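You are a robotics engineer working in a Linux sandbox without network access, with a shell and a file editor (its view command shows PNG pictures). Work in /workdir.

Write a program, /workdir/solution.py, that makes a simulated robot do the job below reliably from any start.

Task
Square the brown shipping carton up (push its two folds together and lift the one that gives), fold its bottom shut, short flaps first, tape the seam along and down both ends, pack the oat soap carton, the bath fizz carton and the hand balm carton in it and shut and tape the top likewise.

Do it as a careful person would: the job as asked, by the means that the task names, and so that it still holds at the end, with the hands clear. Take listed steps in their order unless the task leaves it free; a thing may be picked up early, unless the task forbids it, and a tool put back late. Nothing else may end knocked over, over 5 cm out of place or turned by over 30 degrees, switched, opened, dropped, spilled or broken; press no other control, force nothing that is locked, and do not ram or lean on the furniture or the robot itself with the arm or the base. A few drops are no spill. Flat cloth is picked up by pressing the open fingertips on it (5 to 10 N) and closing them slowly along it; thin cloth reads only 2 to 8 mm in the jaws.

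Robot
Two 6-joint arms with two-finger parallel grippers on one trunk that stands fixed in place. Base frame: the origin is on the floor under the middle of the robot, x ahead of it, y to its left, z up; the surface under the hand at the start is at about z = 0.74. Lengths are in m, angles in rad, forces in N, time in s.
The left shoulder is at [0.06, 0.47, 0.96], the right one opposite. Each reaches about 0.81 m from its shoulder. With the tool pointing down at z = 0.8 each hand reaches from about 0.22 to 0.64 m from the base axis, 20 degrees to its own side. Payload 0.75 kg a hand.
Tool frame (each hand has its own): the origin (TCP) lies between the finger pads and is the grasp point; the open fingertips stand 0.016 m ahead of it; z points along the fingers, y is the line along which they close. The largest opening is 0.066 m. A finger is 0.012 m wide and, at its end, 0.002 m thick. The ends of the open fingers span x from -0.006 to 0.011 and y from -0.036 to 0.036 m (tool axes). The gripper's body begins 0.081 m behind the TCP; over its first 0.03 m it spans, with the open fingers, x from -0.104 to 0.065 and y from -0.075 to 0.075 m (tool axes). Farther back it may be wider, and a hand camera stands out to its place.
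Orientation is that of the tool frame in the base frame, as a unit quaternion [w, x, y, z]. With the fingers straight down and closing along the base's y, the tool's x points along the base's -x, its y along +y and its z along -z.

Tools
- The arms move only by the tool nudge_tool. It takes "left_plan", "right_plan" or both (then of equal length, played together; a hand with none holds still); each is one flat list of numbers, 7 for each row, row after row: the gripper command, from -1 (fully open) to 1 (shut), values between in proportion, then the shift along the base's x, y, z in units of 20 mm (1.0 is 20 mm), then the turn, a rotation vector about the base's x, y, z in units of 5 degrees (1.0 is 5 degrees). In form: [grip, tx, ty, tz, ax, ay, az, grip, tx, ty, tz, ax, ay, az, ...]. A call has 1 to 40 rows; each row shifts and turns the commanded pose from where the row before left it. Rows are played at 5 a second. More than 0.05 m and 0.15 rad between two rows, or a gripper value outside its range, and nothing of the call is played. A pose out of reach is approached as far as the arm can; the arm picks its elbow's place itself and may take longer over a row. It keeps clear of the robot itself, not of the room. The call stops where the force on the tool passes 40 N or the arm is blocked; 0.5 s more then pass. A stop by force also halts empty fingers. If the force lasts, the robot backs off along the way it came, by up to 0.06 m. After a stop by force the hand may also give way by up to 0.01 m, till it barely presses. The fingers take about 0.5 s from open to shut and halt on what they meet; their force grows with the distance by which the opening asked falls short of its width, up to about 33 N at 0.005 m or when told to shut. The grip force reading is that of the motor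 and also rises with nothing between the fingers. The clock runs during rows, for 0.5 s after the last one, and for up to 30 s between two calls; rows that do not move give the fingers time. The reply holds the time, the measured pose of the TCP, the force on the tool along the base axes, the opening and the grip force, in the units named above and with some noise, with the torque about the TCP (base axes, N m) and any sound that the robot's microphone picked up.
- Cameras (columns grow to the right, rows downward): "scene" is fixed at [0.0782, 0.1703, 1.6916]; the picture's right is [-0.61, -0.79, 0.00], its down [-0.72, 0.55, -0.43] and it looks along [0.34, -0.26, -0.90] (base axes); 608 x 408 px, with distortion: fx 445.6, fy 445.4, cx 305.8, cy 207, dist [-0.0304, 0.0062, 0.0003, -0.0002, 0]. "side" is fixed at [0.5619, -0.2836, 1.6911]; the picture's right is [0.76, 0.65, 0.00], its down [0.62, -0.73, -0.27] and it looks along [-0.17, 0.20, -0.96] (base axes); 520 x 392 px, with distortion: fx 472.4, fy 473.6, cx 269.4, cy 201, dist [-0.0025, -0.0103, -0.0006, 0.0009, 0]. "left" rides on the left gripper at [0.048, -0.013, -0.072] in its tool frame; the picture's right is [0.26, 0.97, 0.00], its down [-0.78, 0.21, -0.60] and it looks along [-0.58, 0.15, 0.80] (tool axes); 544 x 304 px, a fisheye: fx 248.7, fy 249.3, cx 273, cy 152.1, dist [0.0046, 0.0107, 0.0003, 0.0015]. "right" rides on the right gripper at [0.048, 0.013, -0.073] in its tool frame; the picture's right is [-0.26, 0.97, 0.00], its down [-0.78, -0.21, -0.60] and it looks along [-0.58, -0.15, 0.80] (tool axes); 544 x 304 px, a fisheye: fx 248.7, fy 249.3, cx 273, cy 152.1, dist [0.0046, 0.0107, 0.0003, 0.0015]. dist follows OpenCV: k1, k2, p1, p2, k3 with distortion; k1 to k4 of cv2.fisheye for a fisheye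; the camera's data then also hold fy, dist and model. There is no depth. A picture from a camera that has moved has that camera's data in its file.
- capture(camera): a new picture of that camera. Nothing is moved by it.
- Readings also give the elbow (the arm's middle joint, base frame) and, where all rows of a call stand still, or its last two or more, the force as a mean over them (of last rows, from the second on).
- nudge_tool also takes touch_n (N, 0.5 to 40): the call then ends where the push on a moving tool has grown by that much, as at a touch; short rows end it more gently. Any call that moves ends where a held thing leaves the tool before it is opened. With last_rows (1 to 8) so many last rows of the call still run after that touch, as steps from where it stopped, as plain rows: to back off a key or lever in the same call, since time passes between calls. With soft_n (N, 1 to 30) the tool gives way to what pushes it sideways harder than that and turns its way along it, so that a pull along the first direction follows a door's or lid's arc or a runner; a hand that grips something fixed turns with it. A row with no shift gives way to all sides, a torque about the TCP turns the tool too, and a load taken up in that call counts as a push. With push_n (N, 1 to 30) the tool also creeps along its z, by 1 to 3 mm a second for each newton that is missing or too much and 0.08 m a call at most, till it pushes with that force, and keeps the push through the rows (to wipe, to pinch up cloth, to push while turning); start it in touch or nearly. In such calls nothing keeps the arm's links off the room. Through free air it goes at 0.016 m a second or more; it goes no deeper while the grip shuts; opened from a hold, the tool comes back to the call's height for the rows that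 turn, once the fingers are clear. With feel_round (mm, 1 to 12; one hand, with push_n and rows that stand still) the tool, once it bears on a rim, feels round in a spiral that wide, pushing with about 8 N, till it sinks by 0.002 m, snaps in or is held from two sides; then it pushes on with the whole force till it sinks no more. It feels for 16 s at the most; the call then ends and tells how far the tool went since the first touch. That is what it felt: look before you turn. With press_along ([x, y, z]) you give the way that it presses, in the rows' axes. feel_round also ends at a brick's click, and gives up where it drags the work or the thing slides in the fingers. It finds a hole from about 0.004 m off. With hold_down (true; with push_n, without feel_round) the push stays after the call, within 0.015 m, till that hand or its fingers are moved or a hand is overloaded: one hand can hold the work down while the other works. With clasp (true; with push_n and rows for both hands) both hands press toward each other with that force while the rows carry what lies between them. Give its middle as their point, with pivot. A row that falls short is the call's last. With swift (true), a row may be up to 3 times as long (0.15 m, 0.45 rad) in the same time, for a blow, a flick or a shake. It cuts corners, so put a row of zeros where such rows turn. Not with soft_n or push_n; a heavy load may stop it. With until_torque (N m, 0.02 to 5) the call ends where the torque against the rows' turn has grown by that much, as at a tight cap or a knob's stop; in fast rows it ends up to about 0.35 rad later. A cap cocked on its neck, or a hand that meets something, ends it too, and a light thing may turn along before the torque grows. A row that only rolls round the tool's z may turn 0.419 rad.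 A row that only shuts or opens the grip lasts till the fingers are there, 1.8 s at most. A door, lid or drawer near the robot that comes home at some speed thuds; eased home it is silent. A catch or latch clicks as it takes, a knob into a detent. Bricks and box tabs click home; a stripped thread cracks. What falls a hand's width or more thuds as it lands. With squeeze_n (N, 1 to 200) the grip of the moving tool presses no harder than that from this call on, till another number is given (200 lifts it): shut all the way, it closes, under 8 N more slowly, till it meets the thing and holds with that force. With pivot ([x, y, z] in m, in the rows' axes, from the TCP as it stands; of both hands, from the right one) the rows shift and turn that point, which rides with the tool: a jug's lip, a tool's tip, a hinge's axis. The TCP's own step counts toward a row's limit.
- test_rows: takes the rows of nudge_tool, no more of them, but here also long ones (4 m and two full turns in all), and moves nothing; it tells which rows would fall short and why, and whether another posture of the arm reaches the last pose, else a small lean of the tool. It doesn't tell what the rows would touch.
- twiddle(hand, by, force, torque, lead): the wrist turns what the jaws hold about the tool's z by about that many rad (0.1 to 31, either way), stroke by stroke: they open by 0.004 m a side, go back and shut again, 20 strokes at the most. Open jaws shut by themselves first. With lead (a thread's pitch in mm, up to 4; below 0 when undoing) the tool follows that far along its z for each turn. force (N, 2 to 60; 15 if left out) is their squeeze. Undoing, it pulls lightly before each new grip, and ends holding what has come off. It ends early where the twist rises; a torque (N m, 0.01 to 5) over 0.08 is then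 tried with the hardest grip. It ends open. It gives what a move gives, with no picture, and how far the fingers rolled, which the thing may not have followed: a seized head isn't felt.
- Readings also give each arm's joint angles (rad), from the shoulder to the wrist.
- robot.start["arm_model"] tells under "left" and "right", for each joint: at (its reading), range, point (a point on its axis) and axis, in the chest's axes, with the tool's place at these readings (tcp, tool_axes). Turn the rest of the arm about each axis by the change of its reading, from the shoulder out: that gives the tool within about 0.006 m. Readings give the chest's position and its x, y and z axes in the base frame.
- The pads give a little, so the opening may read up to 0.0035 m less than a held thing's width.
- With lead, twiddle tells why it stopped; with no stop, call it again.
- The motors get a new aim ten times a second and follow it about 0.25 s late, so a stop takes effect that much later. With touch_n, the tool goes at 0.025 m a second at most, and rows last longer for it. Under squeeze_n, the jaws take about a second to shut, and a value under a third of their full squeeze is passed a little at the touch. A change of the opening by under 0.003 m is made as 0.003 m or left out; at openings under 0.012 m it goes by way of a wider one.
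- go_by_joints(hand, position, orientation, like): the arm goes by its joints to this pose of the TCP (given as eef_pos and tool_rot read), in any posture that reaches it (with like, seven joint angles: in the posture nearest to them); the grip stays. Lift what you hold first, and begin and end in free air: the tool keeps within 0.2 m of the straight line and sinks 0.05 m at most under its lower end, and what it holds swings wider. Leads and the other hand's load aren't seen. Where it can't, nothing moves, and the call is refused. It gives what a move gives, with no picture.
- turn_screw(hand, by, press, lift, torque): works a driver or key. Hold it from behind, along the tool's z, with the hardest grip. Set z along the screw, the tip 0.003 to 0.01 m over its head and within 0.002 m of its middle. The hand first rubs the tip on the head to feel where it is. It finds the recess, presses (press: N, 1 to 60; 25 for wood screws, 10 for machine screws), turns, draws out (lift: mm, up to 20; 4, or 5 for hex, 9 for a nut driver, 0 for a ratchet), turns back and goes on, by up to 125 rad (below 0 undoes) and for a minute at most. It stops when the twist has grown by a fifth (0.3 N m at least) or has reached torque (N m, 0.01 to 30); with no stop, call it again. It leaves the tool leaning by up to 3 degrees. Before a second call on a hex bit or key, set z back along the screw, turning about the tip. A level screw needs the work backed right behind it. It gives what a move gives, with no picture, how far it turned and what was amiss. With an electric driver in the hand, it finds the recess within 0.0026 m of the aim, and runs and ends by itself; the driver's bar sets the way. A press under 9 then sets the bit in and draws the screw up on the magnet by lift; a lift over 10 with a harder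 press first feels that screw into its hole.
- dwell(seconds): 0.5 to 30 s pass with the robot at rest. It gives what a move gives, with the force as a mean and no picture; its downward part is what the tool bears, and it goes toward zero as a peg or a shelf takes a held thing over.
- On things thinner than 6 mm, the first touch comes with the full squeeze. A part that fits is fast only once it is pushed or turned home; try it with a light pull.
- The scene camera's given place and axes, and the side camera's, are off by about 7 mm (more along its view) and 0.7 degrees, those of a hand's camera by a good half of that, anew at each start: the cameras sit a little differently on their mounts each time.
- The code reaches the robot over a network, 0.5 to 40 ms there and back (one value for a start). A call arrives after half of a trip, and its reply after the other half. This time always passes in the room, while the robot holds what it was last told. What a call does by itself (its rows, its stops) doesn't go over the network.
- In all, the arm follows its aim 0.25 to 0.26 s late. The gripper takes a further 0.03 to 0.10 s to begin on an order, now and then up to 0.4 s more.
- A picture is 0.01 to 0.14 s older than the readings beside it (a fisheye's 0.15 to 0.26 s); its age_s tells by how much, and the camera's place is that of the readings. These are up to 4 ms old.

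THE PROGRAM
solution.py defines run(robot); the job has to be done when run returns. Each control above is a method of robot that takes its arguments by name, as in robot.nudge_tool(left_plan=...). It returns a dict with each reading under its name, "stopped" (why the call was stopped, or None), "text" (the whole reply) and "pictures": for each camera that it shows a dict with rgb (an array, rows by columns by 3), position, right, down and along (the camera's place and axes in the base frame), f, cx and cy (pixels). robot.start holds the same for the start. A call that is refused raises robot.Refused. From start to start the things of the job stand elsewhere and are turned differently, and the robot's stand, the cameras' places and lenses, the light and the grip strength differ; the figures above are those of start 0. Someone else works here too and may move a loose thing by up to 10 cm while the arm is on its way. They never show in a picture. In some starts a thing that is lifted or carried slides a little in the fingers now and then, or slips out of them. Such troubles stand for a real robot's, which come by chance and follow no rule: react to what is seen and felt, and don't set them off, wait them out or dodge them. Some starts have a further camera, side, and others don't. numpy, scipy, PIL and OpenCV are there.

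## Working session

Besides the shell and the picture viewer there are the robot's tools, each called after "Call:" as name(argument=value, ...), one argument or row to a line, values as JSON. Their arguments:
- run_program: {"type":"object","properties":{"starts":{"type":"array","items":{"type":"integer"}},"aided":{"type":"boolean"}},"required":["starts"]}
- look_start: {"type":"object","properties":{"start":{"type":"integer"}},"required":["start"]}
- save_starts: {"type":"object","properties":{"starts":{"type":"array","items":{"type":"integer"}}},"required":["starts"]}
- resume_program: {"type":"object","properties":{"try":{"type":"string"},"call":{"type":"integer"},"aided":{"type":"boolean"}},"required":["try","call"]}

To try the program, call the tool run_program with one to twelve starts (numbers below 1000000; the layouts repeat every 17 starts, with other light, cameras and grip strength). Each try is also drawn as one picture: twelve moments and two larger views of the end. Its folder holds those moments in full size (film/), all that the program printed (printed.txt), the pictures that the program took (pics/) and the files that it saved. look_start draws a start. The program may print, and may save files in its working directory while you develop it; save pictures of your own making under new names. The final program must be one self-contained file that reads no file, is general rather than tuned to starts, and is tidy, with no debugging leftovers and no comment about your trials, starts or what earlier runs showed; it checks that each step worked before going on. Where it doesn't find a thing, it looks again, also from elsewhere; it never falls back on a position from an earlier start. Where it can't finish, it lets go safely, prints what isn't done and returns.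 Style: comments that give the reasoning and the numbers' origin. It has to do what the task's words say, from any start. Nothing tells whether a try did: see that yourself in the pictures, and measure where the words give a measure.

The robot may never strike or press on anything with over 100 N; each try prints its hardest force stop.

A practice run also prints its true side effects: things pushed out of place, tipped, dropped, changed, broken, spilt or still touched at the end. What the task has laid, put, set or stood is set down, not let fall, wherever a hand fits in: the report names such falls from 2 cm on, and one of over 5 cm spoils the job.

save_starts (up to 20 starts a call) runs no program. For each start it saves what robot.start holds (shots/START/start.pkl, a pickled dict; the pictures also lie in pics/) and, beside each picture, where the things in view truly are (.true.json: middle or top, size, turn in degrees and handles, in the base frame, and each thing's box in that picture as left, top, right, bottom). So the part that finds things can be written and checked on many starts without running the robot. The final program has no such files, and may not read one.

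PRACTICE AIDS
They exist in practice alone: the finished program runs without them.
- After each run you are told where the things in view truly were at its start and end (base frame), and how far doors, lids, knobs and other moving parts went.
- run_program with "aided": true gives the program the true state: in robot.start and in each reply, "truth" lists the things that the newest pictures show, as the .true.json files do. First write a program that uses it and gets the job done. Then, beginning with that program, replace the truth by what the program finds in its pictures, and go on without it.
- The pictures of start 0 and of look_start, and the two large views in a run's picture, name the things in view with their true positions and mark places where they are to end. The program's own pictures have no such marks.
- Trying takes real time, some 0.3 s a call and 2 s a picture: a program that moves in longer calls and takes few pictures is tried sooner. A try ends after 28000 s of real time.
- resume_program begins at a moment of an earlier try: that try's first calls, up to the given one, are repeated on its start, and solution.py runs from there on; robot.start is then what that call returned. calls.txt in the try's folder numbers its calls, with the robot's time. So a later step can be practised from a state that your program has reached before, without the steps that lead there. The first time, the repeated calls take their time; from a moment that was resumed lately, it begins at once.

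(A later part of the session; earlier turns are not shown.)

```bash
cd /workdir && cat src/30_camera.py src/40_vision.py
```

```text
# ======================================================================================
# The hand cameras and their calibration
# ======================================================================================

class View:
    """A picture from a hand's camera, with the readings that tell where it was taken."""

    def __init__(self, rig, arm, rest=2):
        rig.move({arm: arm.aim}, rest=rest)  # the picture is up to 0.26 s older than the readings
        picture = rig.call("capture", camera=arm.name)["pictures"][arm.name]
        self.arm, self.rgb, self.dist = arm, picture["rgb"], picture["dist"]
        self.focal, self.centre = vec(picture["f"], picture["fy"]), vec(picture["cx"], picture["cy"])
        self.angles, self.residue, self.gap = arm.angles, arm.residue, arm.gap
        self.place()
        self.develop()

    def develop(self):
        """Colours as logarithms, which shadows only shift, and a mask without the robot."""
        rgb = cv2.GaussianBlur(self.rgb.astype(np.float32), (0, 0), 0.8)
        red, green, blue = np.moveaxis(np.log(rgb + 12), -1, 0)
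        # Wood, card and tape differ only in warmth; tint is whatever leads off that line.
        self.warmth = red - blue
        self.tint = red - green - 0.43 * self.warmth
        self.tones = np.dstack([(red + green + blue) / 3, 2.5 * self.warmth, 3 * self.tint])
        grey = (np.abs(self.tint) < 0.12) & (np.abs(self.warmth) < 0.2)
        dark = (rgb.max(-1) < np.where(grey, 105, 45)).astype(np.uint8)
        robot = cv2.morphologyEx(dark, cv2.MORPH_OPEN, np.ones((5, 5), np.uint8))
        self.clear = 1 - cv2.dilate(robot, np.ones((7, 7), np.uint8))

    def place(self):
        errors = self.arm.errors
        hand, mount = self.arm.links(self.angles + errors[:6])[0], MOUNT[self.arm.name]
        self.hand = Frame(hand.p + self.residue, hand.R)
        self.eye = self.hand @ Frame(mount.p + errors[6:9], turned(errors[9:12]) @ mount.R)

    def spread(self, angle):
        """The fisheye's distortion factor at an angle off its axis."""
        return 1 + sum(k * angle ** (2 * n + 2) for n, k in enumerate(self.dist))

    def pixels(self, points):
        local = self.eye.local(points)
        out = length(local[..., :2]) + 1e-12
        angle = np.arctan2(out, local[..., 2])
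        return local[..., :2] * (angle * self.spread(angle) / out)[..., None] * self.focal + self.centre

    def read(self, image, pixels):
        """What an image of this view holds at rows of pixels, and where that can be trusted."""
        x, y = np.moveaxis(pixels.astype(np.float32), -1, 0)
        return cv2.remap(image, x, y, cv2.INTER_LINEAR), cv2.remap(self.clear, x, y, cv2.INTER_NEAREST) > 0

    def bearings(self, pixels):
        """Unit rays in the camera's own axes."""
        flat = (pixels - self.centre) / self.focal
        angle = out = length(flat) + 1e-12
        for _ in range(6):
            angle = out / self.spread(angle)
        return np.concatenate([flat * (np.sin(angle) / out)[..., None], np.cos(angle)[..., None]], -1)


def looking(arm, eye, target, roll=0.0):
    """The aim that puts a hand's camera at `eye` with `target` in view above the fingers."""
    mount = MOUNT[arm.name]
    sight = mount.R @ vec(0, -np.sin(14 * DEG), np.cos(14 * DEG))
    R = axes_from(target - eye, Rz(roll * DEG) @ -X - Z / 2) @ axes_from(sight, X).T
    return Aim(eye - R @ mount.p, R, WIDEST)


def features(views):
    """SIFT features of one camera's views, except on the fingers, which are dark in them all."""
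    lit = np.percentile([v.rgb.max(-1) for v in views], 80, axis=0) > 95
    mask = cv2.erode(lit.astype(np.uint8), np.ones((9, 9), np.uint8))
    sift = cv2.SIFT_create(1500, contrastThreshold=0.015, enable_precise_upscale=True)
    found = []
    for view in views:
        points, looks = sift.detectAndCompute(cv2.cvtColor(view.rgb, cv2.COLOR_RGB2GRAY), mask)
        if len(points) > 10:
            found.append((view, view.bearings(np.array([p.pt for p in points])),
                          np.sqrt(looks / looks.sum(1, keepdims=True))))
    return found


def matches(first, second, gate, ratio):
    """Bearings of features that look alike and whose rays pass within `gate` rad of each other."""
    (a, bearings_a, looks_a), (b, bearings_b, looks_b) = first, second
    rays_a, rays_b, base = bearings_a @ a.eye.R.T, bearings_b @ b.eye.R.T, unit(b.eye.p - a.eye.p)
    normals = unit(np.cross(base, rays_a))
    meet = ((np.abs(normals @ rays_b.T) < gate) & (np.cross(normals, base) @ rays_b.T > 0)
            & ((rays_a @ base)[:, None] > rays_b @ base - gate))
    unlike = np.sqrt(np.maximum(2 - 2 * np.where(meet, looks_a @ looks_b.T, 0), 0))
    rows = np.arange(len(unlike))
    best, second_best = np.argpartition(unlike, 1, axis=1)[:, :2].T
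    good = ((unlike[rows, best] < np.minimum(0.42, ratio * unlike[rows, second_best]))
            & (unlike.argmin(0)[best] == rows))
    return bearings_a[good], bearings_b[best[good]]


def calibrate(rig, views):
    """Find both arms' errors from the rule that two rays to one feature must meet.

    The readings are off by degrees at the wrist, which is centimetres at the fingertips, but
    mostly as constant offsets of the joints. Returns the features' places.
    """
    found = [f for arm in rig.arms for f in features([v for v in views if v.arm is arm])]
    # How large the errors are expected to be, after the robot's description.
    prior = np.tile(np.repeat([1.2 * DEG, 3 * DEG, 0.0025, 0.3 * DEG, 0.004], 3), 2)

    def leverage(view):
        """How the camera's place and turn change with each of the 30 errors."""
        own = np.hstack([view.arm.jacobian(view.angles + view.arm.errors[:6], view.eye.p),
                         np.kron(np.eye(2), view.hand.R), np.eye(6, 3)])
        return np.hstack([own * (view.arm is arm) for arm in rig.arms])

    # Each round matches anew within a narrower gate, and tolerates ever smaller misses (rad).
    for gate, ratio, tolerances in ((0.2, 0.72, np.geomspace(0.06, 0.004, 10)),
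                                    (0.02, 0.75, np.geomspace(0.008, 0.003, 4)),
                                    (0.008, 0.8, np.geomspace(0.003, 0.002, 4))):
        pairs = [(a[0], b[0], *matches(a, b, gate, ratio)) for a, b in itertools.combinations(found, 2)
                 if length(a[0].eye.p - b[0].eye.p) > 0.03]
        pairs = [pair for pair in pairs if len(pair[2]) >= 5]
        if len(pairs) < len(views):
            raise Trouble("too few features to calibrate the arms")
        for tolerance in tolerances:
            errors = np.concatenate([arm.errors for arm in rig.arms])
            normal, slope, places = np.diag(prior ** -2), errors / prior ** 2, []
            levers = {view: leverage(view) for view in views}
            for first, second, a, b in pairs:
                a, b, base = a @ first.eye.R.T, b @ second.eye.R.T, second.eye.p - first.eye.p
                na, nb, ab = np.cross(base, a), np.cross(base, b), np.cross(a, b)
                size = np.hypot(length(na), length(nb))[:, None]
                miss = (ab @ base)[:, None] / size
                by_base = ab - miss * (np.cross(a, na) + np.cross(b, nb)) / size
                by_a = np.cross(a, -nb - miss * np.cross(na, base) / size)
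                by_b = np.cross(b, na - miss * np.cross(nb, base) / size)
                J = (np.hstack([-by_base, by_a]) @ levers[first] + np.hstack([by_base, by_b]) @ levers[second]) / size
                weighted = J / (1 + (miss / tolerance) ** 2) ** 2 / (3 * tolerance) ** 2
                normal, slope = normal + weighted.T @ J, slope + weighted.T @ miss[:, 0]
                sure = (np.abs(miss[:, 0]) < tolerance) & (length(ab) > 0.15)
                places.append((first.eye.p + a * ((nb * ab).sum(1) / length(ab) ** 2)[:, None])[sure])
            rig.left.errors, rig.right.errors = np.split(errors - np.linalg.solve(normal, slope), 2)
            for view in views:
                view.place()
    return np.vstack(places)


# Camera place, spot looked at on the table, and roll in degrees. The set swings every joint
# widely, as the calibration needs, and stays 0.16 m above the table. It shows the goods
# (left), the carton (middle) and the tape gun (right) from at least three sides each.
SURVEY = {
    "left": ((0.21, 0.34, 1.16, 0.43, 0.19, 70), (0.28, 0.39, 0.98, 0.47, -0.16, 80),
             (0.45, 0.40, 0.99, 0.49, -0.06, 30), (0.25, 0.31, 0.96, 0.51, -0.20, -70),
             (0.32, 0.11, 0.98, 0.46, -0.22, -70), (0.35, 0.07, 1.03, 0.51, -0.16, -70),
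             (0.39, -0.04, 1.11, 0.45, -0.21, 80), (0.38, 0.03, 1.11, 0.41, 0.13, 60),
             (0.30, 0.18, 1.16, 0.46, 0.16, -70)),
    "right": ((0.35, -0.04, 1.01, 0.47, -0.07, 10), (0.35, -0.15, 1.03, 0.49, -0.13, 80),
              (0.41, -0.13, 1.09, 0.53, -0.72, -70), (0.37, -0.27, 1.16, 0.57, -0.62, -50),
              (0.22, -0.28, 1.03, 0.50, -0.14, -80), (0.21, -0.35, 0.99, 0.52, -0.12, -80),
              (0.21, -0.53, 0.96, 0.55, -0.20, 80), (0.23, -0.60, 0.99, 0.49, -0.05, -30),
              (0.38, -0.60, 1.22, 0.53, -0.46, -70))}


def survey(rig, scatter=0.0):
    """Look round with each hand in turn; `scatter` varies the places for a second round."""
    views = []
    for arm in rig.right, rig.left:
        rig.park(rig.other(arm))
        for *eye, x, y, roll in SURVEY[arm.name]:
            eye = eye + scatter * rig.random.uniform((-1, -1, 0), (0, 1, 1))
            rig.travel({arm: (looking(arm, eye, vec(x, y, TABLE), roll), 1)})
            views.append(View(rig, arm))
    return views
# ======================================================================================
# Finding known shapes in pictures. A shape is an array of parallelograms, four corners
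# each: their borders are the edges to look for, and they hide what lies behind them.
# ======================================================================================

def plate(corner, first, second):
    return corner + np.array([0 * first, first, first + second, second])


def line(start, end):
    return np.array([start, end, end, start], float)


def cuboid(size, middle=(0, 0, 0)):
    sides = np.diag(size)
    return np.array([plate(middle - sides.sum(0) / 2 + far * sides[k], sides[k - 1], sides[k - 2])
                     for k in range(3) for far in (0, 1)])


def ring(radius, middle):
    points = middle + radius * Rz(np.linspace(0, 2 * np.pi, 25)) @ X
    return np.array([line(a, b) for a, b in zip(points, points[1:])])


def edges_of(shape):
    return np.stack([shape, np.roll(shape, -1, 1)], 2).reshape(-1, 2, 3)


def stations(shape, spacing):
    """Evenly spaced spots on the shape's distinct edges: which edge, and how far along it."""
    edges = edges_of(shape)
    spans = length(edges[:, 1] - edges[:, 0])
    distinct = np.unique(edges.mean(1).round(4), axis=0, return_index=True)[1]
    counts = [(k, max(1, int(spans[k] / spacing))) for k in distinct if spans[k] > 0.002]
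    return (np.concatenate([np.full(n, k) for k, n in counts]),
            np.concatenate([0.06 + 0.88 * (np.arange(n) + 0.5) / n for _, n in counts]))


def points_on(shape, which, part):
    start, end = np.moveaxis(edges_of(shape)[which], 1, 0)
    return start + (end - start) * part[:, None], unit(end - start)


def hidden(eye, points, shape):
    """Which points lie more than 3 mm behind one of the shape's plates."""
    corner, first, second = shape[:, 0], shape[:, 1] - shape[:, 0], shape[:, 3] - shape[:, 0]
    normal, rays = np.cross(first, second), points - eye
    part = ((corner - eye) * normal).sum(1) / (rays @ normal.T + 1e-15)
    hit = eye + part[..., None] * rays[:, None] - corner
    behind = (part > 0) & ((1 - part) * length(rays)[:, None] > 0.003)
    for across in np.cross(second, normal), np.cross(normal, first):
        share = (hit * across).sum(2) / (length(normal) ** 2 + 1e-15)
        behind &= np.abs(share - 0.5) < 0.49
    return behind.any(1)


def edge_candidates(view, image, points, tangents, reach):
    """Look across each point's edge, `reach` pixels either way, for steps in the image.

    Returns the unit normals in the picture, the steps' offsets and weights, and which points
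    could be looked at.
    """
    pixels = view.pixels(points)
    along = view.pixels(points + 0.001 * tangents) - pixels
    normals = unit(along[:, ::-1] * (1, -1) + 1e-9)
    offsets = np.arange(-reach - 1.5, reach + 1.6, 0.5)
    across = pixels[:, None] + normals[:, None] * offsets[:, None]
    strips, valid = zip(*(view.read(image, across + k * normals[:, None, ::-1] * (1, -1)) for k in (-2, 0, 2)))
    strip, valid = np.atleast_3d(np.mean(strips, 0)), np.all(valid, 0)
    steps = length(strip[:, 4:] - strip[:, :-4]) * (valid[:, 4:] & valid[:, :-4])
    before, step, after = steps[:, :-2], steps[:, 1:-1], steps[:, 2:]
    peak = (step >= before) & (step > after) & (before > 0) & (after > 0)
    refined = offsets[3:-3] + 0.25 * peak * (before - after) / np.minimum(before - 2 * step + after, -1e-6)
    # Steps under 0.04 are grain; above 0.2 they all count much the same.
    weights = peak * np.clip((step - 0.04) / (step + 0.1), 0, 1)
    return normals, refined, weights, valid[:, len(offsets) // 2] & (length(along) > 0.15)


def fit(shape_at, guess, spread, images, reaches=(12, 8, 5, 3, 2.5), behind=()):
    """Adjust the numbers of `shape_at(*numbers)` until its edges lie on those in the images.

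    `spread` is how far off each guess may be, `images` maps views to what is searched in them,
    and `behind` holds further plates that block the sight. Returns the numbers, the share of
    the visible edges that was found, and the numbers' uncertainty.
    """
    numbers, spread = np.array(guess, float), np.array(spread, float)
    for reach in reaches:
        shape = shape_at(*numbers)
        spots = stations(shape, 0.007)
        points, tangents = points_on(shape, *spots)
        nudged = np.array([points_on(shape_at(*(numbers + 0.001 * step)), *spots)[0] for step in np.diag(spread)])
        rows = []
        for view, image in images.items():
            seen = ~hidden(view.eye.p, points, np.array([*shape, *behind])) & (view.eye.local(points)[:, 2] > 0.02)
            if seen.any():
                normals, offsets, weights, usable = edge_candidates(view, image, points[seen], tangents[seen], reach)
                J = ((view.pixels(nudged[:, seen]) - view.pixels(points[seen])) * normals).sum(2).T / 0.001
                if usable.any():
                    rows.append((J[usable], offsets[usable], weights[usable]))
        if not rows:
            return numbers, 0.0, spread
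        J, offsets, weights = map(np.vstack, zip(*rows))
        change = np.zeros(len(numbers))
        for blur in np.geomspace(0.6 * reach, max(0.8, 0.2 * reach), 6):
            likely = weights * np.exp(-0.5 * ((offsets - (J @ change)[:, None]) / blur) ** 2)
            weighted = J.T / (likely.sum(1) + 0.15) / (2 * blur) ** 2
            normal = weighted * likely.sum(1) @ J + np.eye(len(numbers))
            change = np.linalg.solve(normal, weighted @ (likely * offsets).sum(1) - (numbers - guess) / spread)
        numbers = numbers + change * spread
    found = (likely.max(1) > 0.15).sum() / (len(likely) + 10)
    return numbers, found, spread * np.sqrt(np.diag(np.linalg.inv(normal)))


def tones(views):
    return {view: view.tones for view in views}


def level_grid(middle, reach, height, cell):
    steps = np.arange(-round(reach / cell), round(reach / cell) + 1) * cell
    return np.stack(np.broadcast_arrays(middle[0] + steps[:, None], middle[1] + steps, height), -1)


def likely_places(shape, views, middle, reach, yaws, count=4):
    """The best (x, y, yaw) for a shape on the table, by trying all within `reach` of `middle`.

    The pictures are laid onto the plane of each level edge. A step there counts for the shape
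    if it runs the edge's way, and against it if it runs across, so that clutter cancels.
    """
    cell = 0.003
    points, tangents = points_on(shape, *stations(shape, 0.015))
    level = np.abs(tangents[:, 2]) < 0.1
    points, tangents = points[level], tangents[level]
    span = 2 * round(reach / cell) + 1
    margin = int(length(points[:, :2]).max() / cell) + 1
    heights, layers = (points[:, 2] / 0.008).round(), {}
    for height in set(heights):
        grid = level_grid(middle, reach + margin * cell, TABLE + points[heights == height, 2].mean(), cell)
        total, seen = 0, 1
        for view in views:
            image, valid = view.read(cv2.GaussianBlur(view.tones, (0, 0), 1), view.pixels(grid))
            valid = cv2.erode(valid.astype(np.uint8), np.ones((3, 3), np.uint8))
            slope = np.gradient(image, axis=0) + 1j * np.gradient(image, axis=1)
            total, seen = total + valid * (slope ** 2).sum(2) / (length(slope) ** 2 + 0.04 ** 2), seen + valid
        layers[height] = gaussian_filter(total / seen, 1.2)
    scores = np.zeros((len(yaws), span, span))
    for score, yaw in zip(scores, yaws):
        cells = (points @ Rz(yaw).T / cell).round().astype(int) + margin
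        turns = np.exp(-2j * (np.arctan2(tangents[:, 1], tangents[:, 0]) + yaw))
        for (i, j, _), turn, height in zip(cells, turns, heights):
            score -= (layers[height][i:i + span, j:j + span] * turn).real
    peaks = np.argwhere(scores == maximum_filter(scores, (5, 9, 9)))
    best = peaks[np.argsort(-scores[tuple(peaks.T)])[:count]]
    return [(*(middle[:2] + (peak[1:] - span // 2) * cell), yaws[peak[0]]) for peak in best]


# Each colour is a set of conditions on warmth and tint, met where they are above zero.
COLOURS = {"yellow": lambda w, t: (-0.11 - t, (w - 0.3) / 2, t + 0.43 * w + 0.12),
           "purple": lambda w, t: (t - 0.13, 0.05 - w),
           "teal": lambda w, t: ((-0.35 - w) / 2, -0.15 - t),
           "red": lambda w, t: ((t - 0.25) / 2, (w - 0.5) / 2),
           "orange": lambda w, t: ((w - 0.75) / 2, t + 0.17)}


def painted(views, colour):
    """For each view an image that is 1 on the colour and 0 elsewhere, with the print filled in."""
    return {view: cv2.morphologyEx(np.clip(np.min(COLOURS[colour](view.warmth, view.tint), 0) / 0.12 + 0.5, 0, 1),
                                   cv2.MORPH_CLOSE, np.ones((5, 5), np.uint8)) for view in views}


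def patches(images, middle, reach, height):
    """Patches of a level plane on which most views show the colour, largest first."""
    grid = level_grid(middle, reach, height, 0.004)
    votes, seen = 0, 0.3
    for view, image in images.items():
        colour, valid = view.read(image, view.pixels(grid))
        valid = valid * unit(view.eye.p - grid)[..., 2] ** 2  # steep views tell the most
        votes, seen = votes + valid * colour, seen + valid
    count, labels = cv2.connectedComponents((votes / seen > 0.5).astype(np.uint8))
    return sorted((grid[labels == k] for k in range(1, count) if (labels == k).sum() > 25), key=len, reverse=True)
```

```bash
cd /workdir && cat src/50_things.py src/55_cell.py
```

```text
# ======================================================================================
# The things on the table. Their sizes were measured in calibrated pictures.
# ======================================================================================

# The carton's frame lies on the table under its middle: u (x) runs along its length, away
# from the left arm, and v (y) across it. Sizes are between the middles of the walls.
HALF_LENGTH, HALF_WIDTH, DEPTH, FLAP, CARD = 0.112, 0.077, 0.101, 0.076, 0.0035
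UNDER = 0.004        # the short flaps hinge this much lower, to go under the long ones
RIGHT_FOLD = 0.26    # u of the flat carton's far fold; its near one is at -END
END = HALF_LENGTH + CARD / 2  # u of an end wall's outer face
# Flap angles from upright, inward: the short ones at -u and +u, the long ones at -v and +v.
OPEN, TUCKED, SHUT = DEG * vec(0, 0, 0, 0), DEG * vec(90, 90, 0, 0), DEG * vec(90, 90, 90, 90)


def flat_shape():
    """The border of the upper layer: a short and a long wall, with slots between their flaps."""
    half = 0.001 * vec((-113, 0, 6), (-113, 50, 6), (-109, 50, 6), (-109, 123.5, 6), (38, 123.5, 11),
                       (38, 51, 11), (42, 51, 12), (42, 126.5, 12), (256, 126.5, 12), (256, 50, 12),
                       (260, 50, 12), (260, 0, 12))
    return np.array([line(a, b) for border in (half, half * (1, -1, 1)) for a, b in zip(border, border[1:])])


def tube_shape(upper, lower):
    """The squared carton about its middle, with the flaps at both ends folded as given.
    A crease that was never folded does not show, so there the flap is part of its wall."""
    plates = []
    for side in -1, 1:
        for long, out, along, half in ((0, side * X, Y, HALF_LENGTH), (1, side * Y, X, HALF_WIDTH)):
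            width, rise = HALF_LENGTH + HALF_WIDTH - half, DEPTH / 2 - UNDER * (1 - long)
            corner, ends = half * out - width * along, []
            for up, angles in (Z, upper), (-Z, lower):
                angle = angles[2 * long + (side > 0)]
                ends.append((rise if angle else rise + FLAP) * up)
                if angle:
                    plates.append(plate(corner + rise * up + 0.002 * along, (2 * width - 0.004) * along,
                                        FLAP * (np.cos(angle) * up - np.sin(angle) * out)))
            plates.append(plate(corner + ends[1], 2 * width * along, ends[0] - ends[1]))
    return np.array(plates)


@dataclass(frozen=True)
class Carton:
    """Where the carton is and how far the work on it has got."""

    frame: Frame
    posture: str = "flat"  # then "lying" (squared), "bottom up" and "upright"
    flaps: np.ndarray = field(default_factory=OPEN.copy)  # those at its upper end
    skew: float = 0.0      # how far its end walls, going up or toward +v, lean toward +u
    taped: bool = False    # at its upper end, so that no flap shows

    def but(self, **changes):
        return replace(self, **changes)

    @property
    def rim(self):
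        """Height of the upper long flaps' hinges; bottom up, it stands on its top flaps."""
        return DEPTH + (FLAP if self.posture == "bottom up" else CARD)

    @property
    def mouth(self):
        return self.frame @ Frame(self.rim * Z, np.eye(3))

    def shape(self):
        if self.posture == "flat":
            return flat_shape()
        leaning = np.array([X, Rz(-self.skew) @ Y, Z])
        if self.taped:
            size = vec(2 * END, 2 * HALF_WIDTH + CARD, self.rim + CARD / 2)
            return cuboid(size, size * Z / 2) @ leaning
        shape = tube_shape(self.flaps, SHUT if self.posture == "upright" else OPEN)
        if self.posture == "lying":
            return (shape + HALF_WIDTH * Y) @ leaning @ Rx(90 * DEG).T + CARD / 2 * Z
        return shape @ leaning + (self.rim - DEPTH / 2) * Z

    def outline(self):
        """Points along all its edges."""
        shape = self.frame.world(self.shape())
        return points_on(shape, *stations(shape, 0.02))[0]

    def blocks(self):
        corners = self.shape().reshape(-1, 3)
        return [Block(corners.min(0) - CARD / 2, corners.max(0) + CARD / 2, self.frame)]


def fit_carton(views, guess, spread):
    """The carton as the views show it, the share of its edges found, the doubt about its place,
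    and its height error. `spread` is how far off the guess may be."""
    def carton_at(x, y, yaw, height, skew, *flaps):
        return guess.but(frame=on_table(x, y, yaw, height), skew=skew, flaps=flaps * np.sign(guess.flaps))

    def shape_at(*numbers):
        carton = carton_at(*numbers)
        return carton.frame.world(carton.shape())

    (x, y, yaw, height, *angles), found, doubt = fit(
        shape_at, (*guess.frame.p[:2], guess.frame.yaw, 0, guess.skew, *guess.flaps),
        (spread, spread, 5 * spread, 0.003, 10 * spread, *[6 * DEG] * 4), tones(views), (16, 12, 8, 5, 3, 2.5))
    return carton_at(x, y, yaw, 0, *angles), found, doubt[:2].max(), height


def find_carton(views, expected, reach=0.12, turn=36 * DEG):
    """The carton near where it is expected, the share of its edges found, and its height error."""
    yaws = expected.frame.yaw + np.arange(-turn, turn + DEG, 3 * DEG)
    carton, found, doubt, height = max((fit_carton(views, expected.but(frame=on_table(*place)), 0.01) for place
                                        in likely_places(expected.shape(), views, expected.frame.p, reach, yaws)),
                                       key=lambda result: result[1])
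    # One face alone can fit well and still leave the place open.
    return carton, found * (doubt < 0.0015), height


# The goods: name, colour of the pack, size. They lie on a board 8 mm thick.
GOODS = {"oat soap carton": ("yellow", vec(0.086, 0.052, 0.032)),
         "bath fizz carton": ("purple", vec(0.104, 0.048, 0.040)),
         "hand balm carton": ("teal", vec(0.128, 0.038, 0.034))}
BOARD = vec(0.18, 0.24, 0.008)


def find_good(views, name, near, reach, floor=TABLE, behind=()):
    """A pack as a block with its long side along x, or None. It may have tipped on its side."""
    colour, size = GOODS[name]
    images, results = painted(views, colour), []
    for patch in patches(images, near, reach, floor + 0.02)[:2]:
        middle = patch.mean(0)
        along = np.linalg.svd(patch - middle, full_matrices=False)[2][0]
        for sides, turn in itertools.product((size, size[[0, 2, 1]]), (0, 35 * DEG, -35 * DEG)):
            def shape_at(*numbers):
                return on_table(*numbers).world(cuboid(sides))

            spread = (0.02, 0.02, 20 * DEG, 0.004)
            guess = (*middle[:2], np.arctan2(along[1], along[0]) + turn, floor - TABLE + sides[2] / 2)
            numbers, outline, _ = fit(shape_at, guess, spread, images, (20, 12, 8, 5, 3), behind)
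            numbers, edges, _ = fit(shape_at, numbers, spread, tones(views), (3, 2.5), behind)
            if outline > 0.3 and edges > 0.5:
                results.append((outline + edges, Block(-sides / 2, sides / 2, on_table(*numbers))))
            if outline + edges > 1.3:
                break
    return max(results, key=lambda result: result[0])[1] if results else None


def find_board(views, goods):
    """The board under the goods, which lie in a row across it."""
    middle = np.mean([good.frame.p for good in goods], 0)
    shape = plate(BOARD * (-0.5, -0.5, 1), BOARD * X, BOARD * Y)[None]
    cover = np.vstack([good.frame.world(cuboid(2 * good.half)) for good in goods])
    fits = [fit(lambda *numbers: on_table(*numbers).world(shape), place, (0.01, 0.01, 3 * DEG), tones(views),
                (8, 5, 3), cover) for place in likely_places(shape, views, middle, 0.06, np.arange(0, 180, 4) * DEG, 2)]
    return Block(BOARD * (-0.5, -0.5, 0), BOARD * (0.5, 0.5, 1), on_table(*max(fits, key=lambda r: r[1])[0]))


# The tape gun's frame: origin in the middle of its roller, x toward its nose, y toward the
# roll, z along the roller. It lies on its side, with z up.
ROLLER, ROLL = 0.012, vec(-0.1048, 0.0593, 0)
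HANDLE, HANDLE_SIZE = vec(-0.2283, 0.0308, 0), vec(0.127, 0.019, 0.0275)
GUN_HEIGHT, GUN_WEIGHT, GUN_MIDDLE = 0.028, 4.5, vec(-0.115, 0.045, 0)
GUN_SHAPE = np.vstack([ring(0.054, ROLL + 0.026 * Z), ring(0.0365, ROLL + 0.0275 * Z), cuboid(HANDLE_SIZE, HANDLE)])


def gun_blocks(frame):
    return [Block(ROLL - (0.052, 0.052, 0.028), ROLL + (0.052, 0.052, 0.029), frame),
            Block(vec(-0.175, -0.002, -0.028), vec(-0.05, 0.06, -0.022), frame),  # side plate
            Block(vec(-0.05, -0.012, -0.028), vec(0.012, 0.03, 0.027), frame),    # tape, roller and blade
            Block(HANDLE - HANDLE_SIZE / 2, HANDLE + HANDLE_SIZE / 2, frame)]


def find_gun(views, near, reach):
    """The frame of the gun as it lies, or None. The red handle and hub give the first guess."""
    results = []
    for patch in patches(painted(views, "red"), near, reach, TABLE + 0.045)[:3]:
        middle = patch.mean(0)
        _, extent, (along, *_) = np.linalg.svd(patch - middle, full_matrices=False)
        for turn in (0, np.pi) if extent[0] > 2 * extent[1] else ():
            yaw = np.arctan2(along[1], along[0]) + turn
            numbers, found, _ = fit(lambda *n: on_table(*n).world(GUN_SHAPE - HANDLE), (*middle[:2], yaw, GUN_HEIGHT),
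                                    (0.015, 0.015, 6 * DEG, 0.003), tones(views), (16, 12, 8, 5, 3, 2.5))
            frame = on_table(*numbers) @ Frame(-HANDLE, np.eye(3))
            if found > 0.55 and patches(painted(views, "orange"), frame(*ROLL), 0.04, TABLE + 0.045):
                results.append((found, frame))
    return max(results, key=lambda result: result[0])[1] if results else None


def find_leaflet(points, random):
    """The instruction sheet that leans behind the work: the steep plane with the most features."""
    points = points[(np.abs(points - (0.75, -0.2, TABLE + 0.15)) < (0.3, 0.45, 0.13)).all(1)]
    trios = points[random.integers(len(points), size=(400, 3))]
    normals = unit(np.cross(trios[:, 1] - trios[:, 0], trios[:, 2] - trios[:, 0]) + 1e-12)
    near = np.abs(normals @ points.T - (normals * trios[:, 0]).sum(1)[:, None]) < 0.004
    face = points[near[np.argmax(near.sum(1) * (np.abs(normals[:, 2]) < 0.8))]]
    back = np.linalg.svd(face - face.mean(0), full_matrices=False)[2][2]
    frame = Frame(face.mean(0), axes_from(back * np.sign(back[0]), Z))
    low, high = np.percentile(frame.local(face), (0.5, 99.5), axis=0)
    return Block(vec(low[0] - 0.05, low[1] - 0.025, -0.002), vec(high[0] + 0.03, high[1] + 0.025, 0.1), frame)
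# ======================================================================================
# Knowing where the things are, and choosing where to work
# ======================================================================================

@dataclass(frozen=True)
class Way:
    """The aims that a hand will pass, in the frame of its work. It may take any style among
    the `swivels` and `spins` (see `Aim.within`), and come close to the things it `touches`."""

    arm: Arm
    aims: list
    swivels: tuple = (0,)
    spins: tuple = (0,)
    touches: tuple = ("carton",)
    holds: np.ndarray = None  # points on what it will then carry, in the tool's axes


@dataclass(frozen=True)
class Needs:
    """What a step needs of the carton's site: ways for the hands, and room for `swept` points.
    The search for a site begins at the `usual` one, which follows from the arms' reach."""

    ways: list
    swept: np.ndarray
    usual: Frame = None


class Cell(Rig):
    """The rig, together with what it knows of the things."""

    def __init__(self, robot):
        super().__init__(robot)
        self.carton = self.gun = None
        self.hanging = None  # how the gun sits in the right hand (see `gun_grip`), while it does
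        self.sealed, self.packed = [], []  # the postures in which tape was seen to hold; the goods inside

    def note_carton(self, carton):
        self.carton, self.things["carton"] = carton, carton.blocks()

    def note_gun(self, frame):
        self.gun, self.things["gun"] = frame, gun_blocks(frame)

    def judge(self, way, site, enough=1.0, floor=-np.inf):
        """The best style for a way at a site: its ease, the style, and the wrist's bend.

        An ease of 1 means 10 degrees short of every joint's end and 15 mm clear of all things.
        The search ends at `enough`, and spends no time on what is under `floor`.
        """
        arm, blocks, best = way.arm, self.blocks(*way.touches), (floor, None, None)
        for style in itertools.product(way.swivels, way.spins):
            aims = [aim.within(site, *style) for aim in way.aims]
            room, bend = arm.best_bend(aims)
            ease = room / (10 * DEG)
            for aim in aims:
                if ease > best[0]:
                    points = arm.shape(arm.solve(aim.tip, aim.R, bend), aim.gap, bare=0.03)
                    if way.holds is not None:
                        points = np.vstack([points, Frame(aim.tip, aim.R).world(way.holds)])
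                    ease = min(ease, clearance(points, blocks) / 0.015)
            if ease > best[0]:
                best = ease, style, bend
            if ease >= enough:
                break
        return best

    def ease(self, needs, site, floor=-np.inf):
        """The least ease among the ways and the swept room of `needs`, up to 1."""
        least = min(1, clearance(site.world(needs.swept), self.blocks("table", "carton")) / 0.015)
        for way in needs.ways:
            if least > floor:
                least = min(least, self.judge(way, site, least, floor)[0])
        return least

    def look(self, arm, target, distance=0.34, unlike=(), side=Z, cone=1.2):
        """A picture of `target` from a free place near the hand, but away from earlier views.

        The place lies toward `side`, give or take `cone` as much sideways. A hand that holds
        something down stays where it is.
        """
        if arm.busy:
            return [View(self, arm)]

        def cost(aim):
            eye = Frame(aim.tip, aim.R)(*MOUNT[arm.name].p)
            novelty = min([0.15] + [length(eye - view.eye.p) for view in unlike])
            return np.abs(arm.solve(aim.tip, aim.R) - arm.q) @ SWING - 8 * novelty

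        other = self.other(arm)
        neighbour = cKDTree(other.shape(other.q, other.gap))
        gap = WIDEST if arm.held is None else arm.aim.gap
        aims = [looking(arm, target + distance * unit(side + cone * self.random.uniform(-1, 1, 3) * (1, 1, 0)), target,
                        self.random.uniform(-100, 100)).but(gap=gap) for _ in range(400)]
        for aim in sorted(aims, key=cost):
            q = arm.solve(aim.tip, aim.R)
            if arm.room(q) > 8 * DEG:
                points, sight = arm.shape(q, gap), np.linspace(aim.tip, target, 8)
                if clearance(points, self.blocks()) > 0.04 and neighbour.query([*points, *sight])[0].min() > 0.05:
                    route = self.route(arm, aim, 1, attempts=40)
                    if route:
                        self.follow(arm, route, gap)
                        return [View(self, arm)]
        return []


def identify(cell, views, points):
    """Find every thing in the calibrated views, and level the calibration on their heights."""
    carton, found, height = find_carton(views, Carton(on_table(0.4, -0.15, -90 * DEG)), 0.22, 66 * DEG)
    goods = {name: find_good(views, name, vec(0.45, 0.1), 0.4, TABLE + BOARD[2]) for name in GOODS}
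    gun = find_gun(views, vec(0.45, -0.5), 0.4)
    missing = [name for name, thing in {"flat carton": found > 0.55, "tape gun": gun, **goods}.items() if not thing]
    if missing:
        raise Trouble("cannot find the " + " and the ".join(missing))
    level = np.mean([height, gun.p[2] - TABLE - GUN_HEIGHT]
                    + [good.frame.p[2] - good.half[2] - TABLE - BOARD[2] for good in goods.values()])
    for arm in cell.arms:
        arm.errors[14] -= level
        arm.aim = arm.aim.shifted(-level * Z)
    for view in views:
        view.place()
    cell.note_carton(carton)
    cell.note_gun(on_table(*gun.p[:2], gun.yaw, GUN_HEIGHT))
    cell.things.update({name: [good] for name, good in goods.items()})
    cell.things["board"] = [find_board(views, goods.values())]
    cell.things["leaflet"] = [find_leaflet(points - level * Z, cell.random)]


def take_stock(cell):
    """Calibrate the arms and find the things; what is missed is looked for from other places."""
    # Until they are found: room for low things anywhere, and for tall ones at the back.
    cell.things["unknown"] = [Block((0.15, -0.8, 0.7), (1, 0.6, 0.86)), Block((0.55, -0.6, 0.7), (1, 0.2, 1.01))]
    cell.park(*cell.arms)
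    views = survey(cell, scatter=0.03 if cell.left.errors.any() else 0.0)
    identify(cell, views, calibrate(cell, views))
    del cell.things["unknown"]


def locate(cell, *expected):
    """Find the carton, in one of the expected states, with both hands' cameras from ever more places."""
    views = []
    for reach in 0.06, 0.12, 0.2:
        for arm in cell.arms:
            views += cell.look(arm, expected[0].outline().mean(0), unlike=views)
        if len(views) > 2 or len(expected) == 1:
            carton, found, _ = max((find_carton(views, state, reach) for state in expected), key=lambda result: result[1])
            if found > 0.55:
                return cell.note_carton(carton)
    raise Trouble("cannot find the carton")


def apart(first, second):
    """About how far a carton's ends move between two frames."""
    return length(first.p - second.p) + HALF_LENGTH * abs(wrapped(first.yaw - second.yaw))


def between(first, second, part):
    return on_table(*(first.p + part * (second.p - first.p))[:2], first.yaw + part * wrapped(second.yaw - first.yaw))


class Stance:
    """Hands that have gone to the first aims of their ways, and now work in the site's frame."""

    def __init__(self, cell, site, *ways):
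        self.cell, self.site = cell, site
        choices = [cell.judge(way, site, enough=1.2) for way in ways]
        if min(ease for ease, _, _ in choices) <= 0:
            raise Trouble("the hands have no room there")
        self.styles = {way.arm: style for way, (_, style, _) in zip(ways, choices)}
        cell.travel({way.arm: (way.aims[0].within(site, *style), bend) for way, (_, style, bend) in zip(ways, choices)})

    def move(self, ways, **options):
        return self.cell.move({arm: [aim.within(self.site, *self.styles[arm]) for aim in listed(way)]
                               for arm, way in ways.items()}, **options)

    def tip(self, arm):
        return self.site.local(arm.tip)


def stand_by(cell, *ways):
    """Take a stance at the carton and look once more: someone may have moved it meanwhile.

    From so near, the views can confirm its place, but are too narrow to find a new one.
    """
    stance = Stance(cell, cell.carton.frame, *ways)
    views = [View(cell, arm) for arm in stance.styles if arm.held is None]
    views = views or cell.look(cell.left, cell.carton.outline().mean(0), 0.38)
    carton, found, *_ = fit_carton(views, cell.carton, 0.003)
    if found > 0.42 and apart(stance.site, carton.frame) < 0.007:
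        cell.note_carton(carton)
        stance.site = carton.frame
        return stance
    locate(cell, cell.carton)
    if apart(stance.site, cell.carton.frame) > 0.015:
        raise Trouble("the carton was not where it had been seen")
    return Stance(cell, cell.carton.frame, *ways)


def still_there(view, frame, shape, name):
    """A thing's frame, refined by a last view from near by; trouble if it has been moved."""
    def frame_at(*numbers):
        return frame @ Frame(vec(*numbers[:3]), Rz(numbers[3]))

    numbers, found, _ = fit(lambda *n: frame_at(*n).world(shape), np.zeros(4), (0.003, 0.003, 0.001, DEG), tones([view]), (12, 8, 5, 3))
    if found < 0.4 or length(numbers[:3]) > 0.007:
        raise Trouble(f"the {name} was not where it had been seen")
    return frame_at(*numbers)
```

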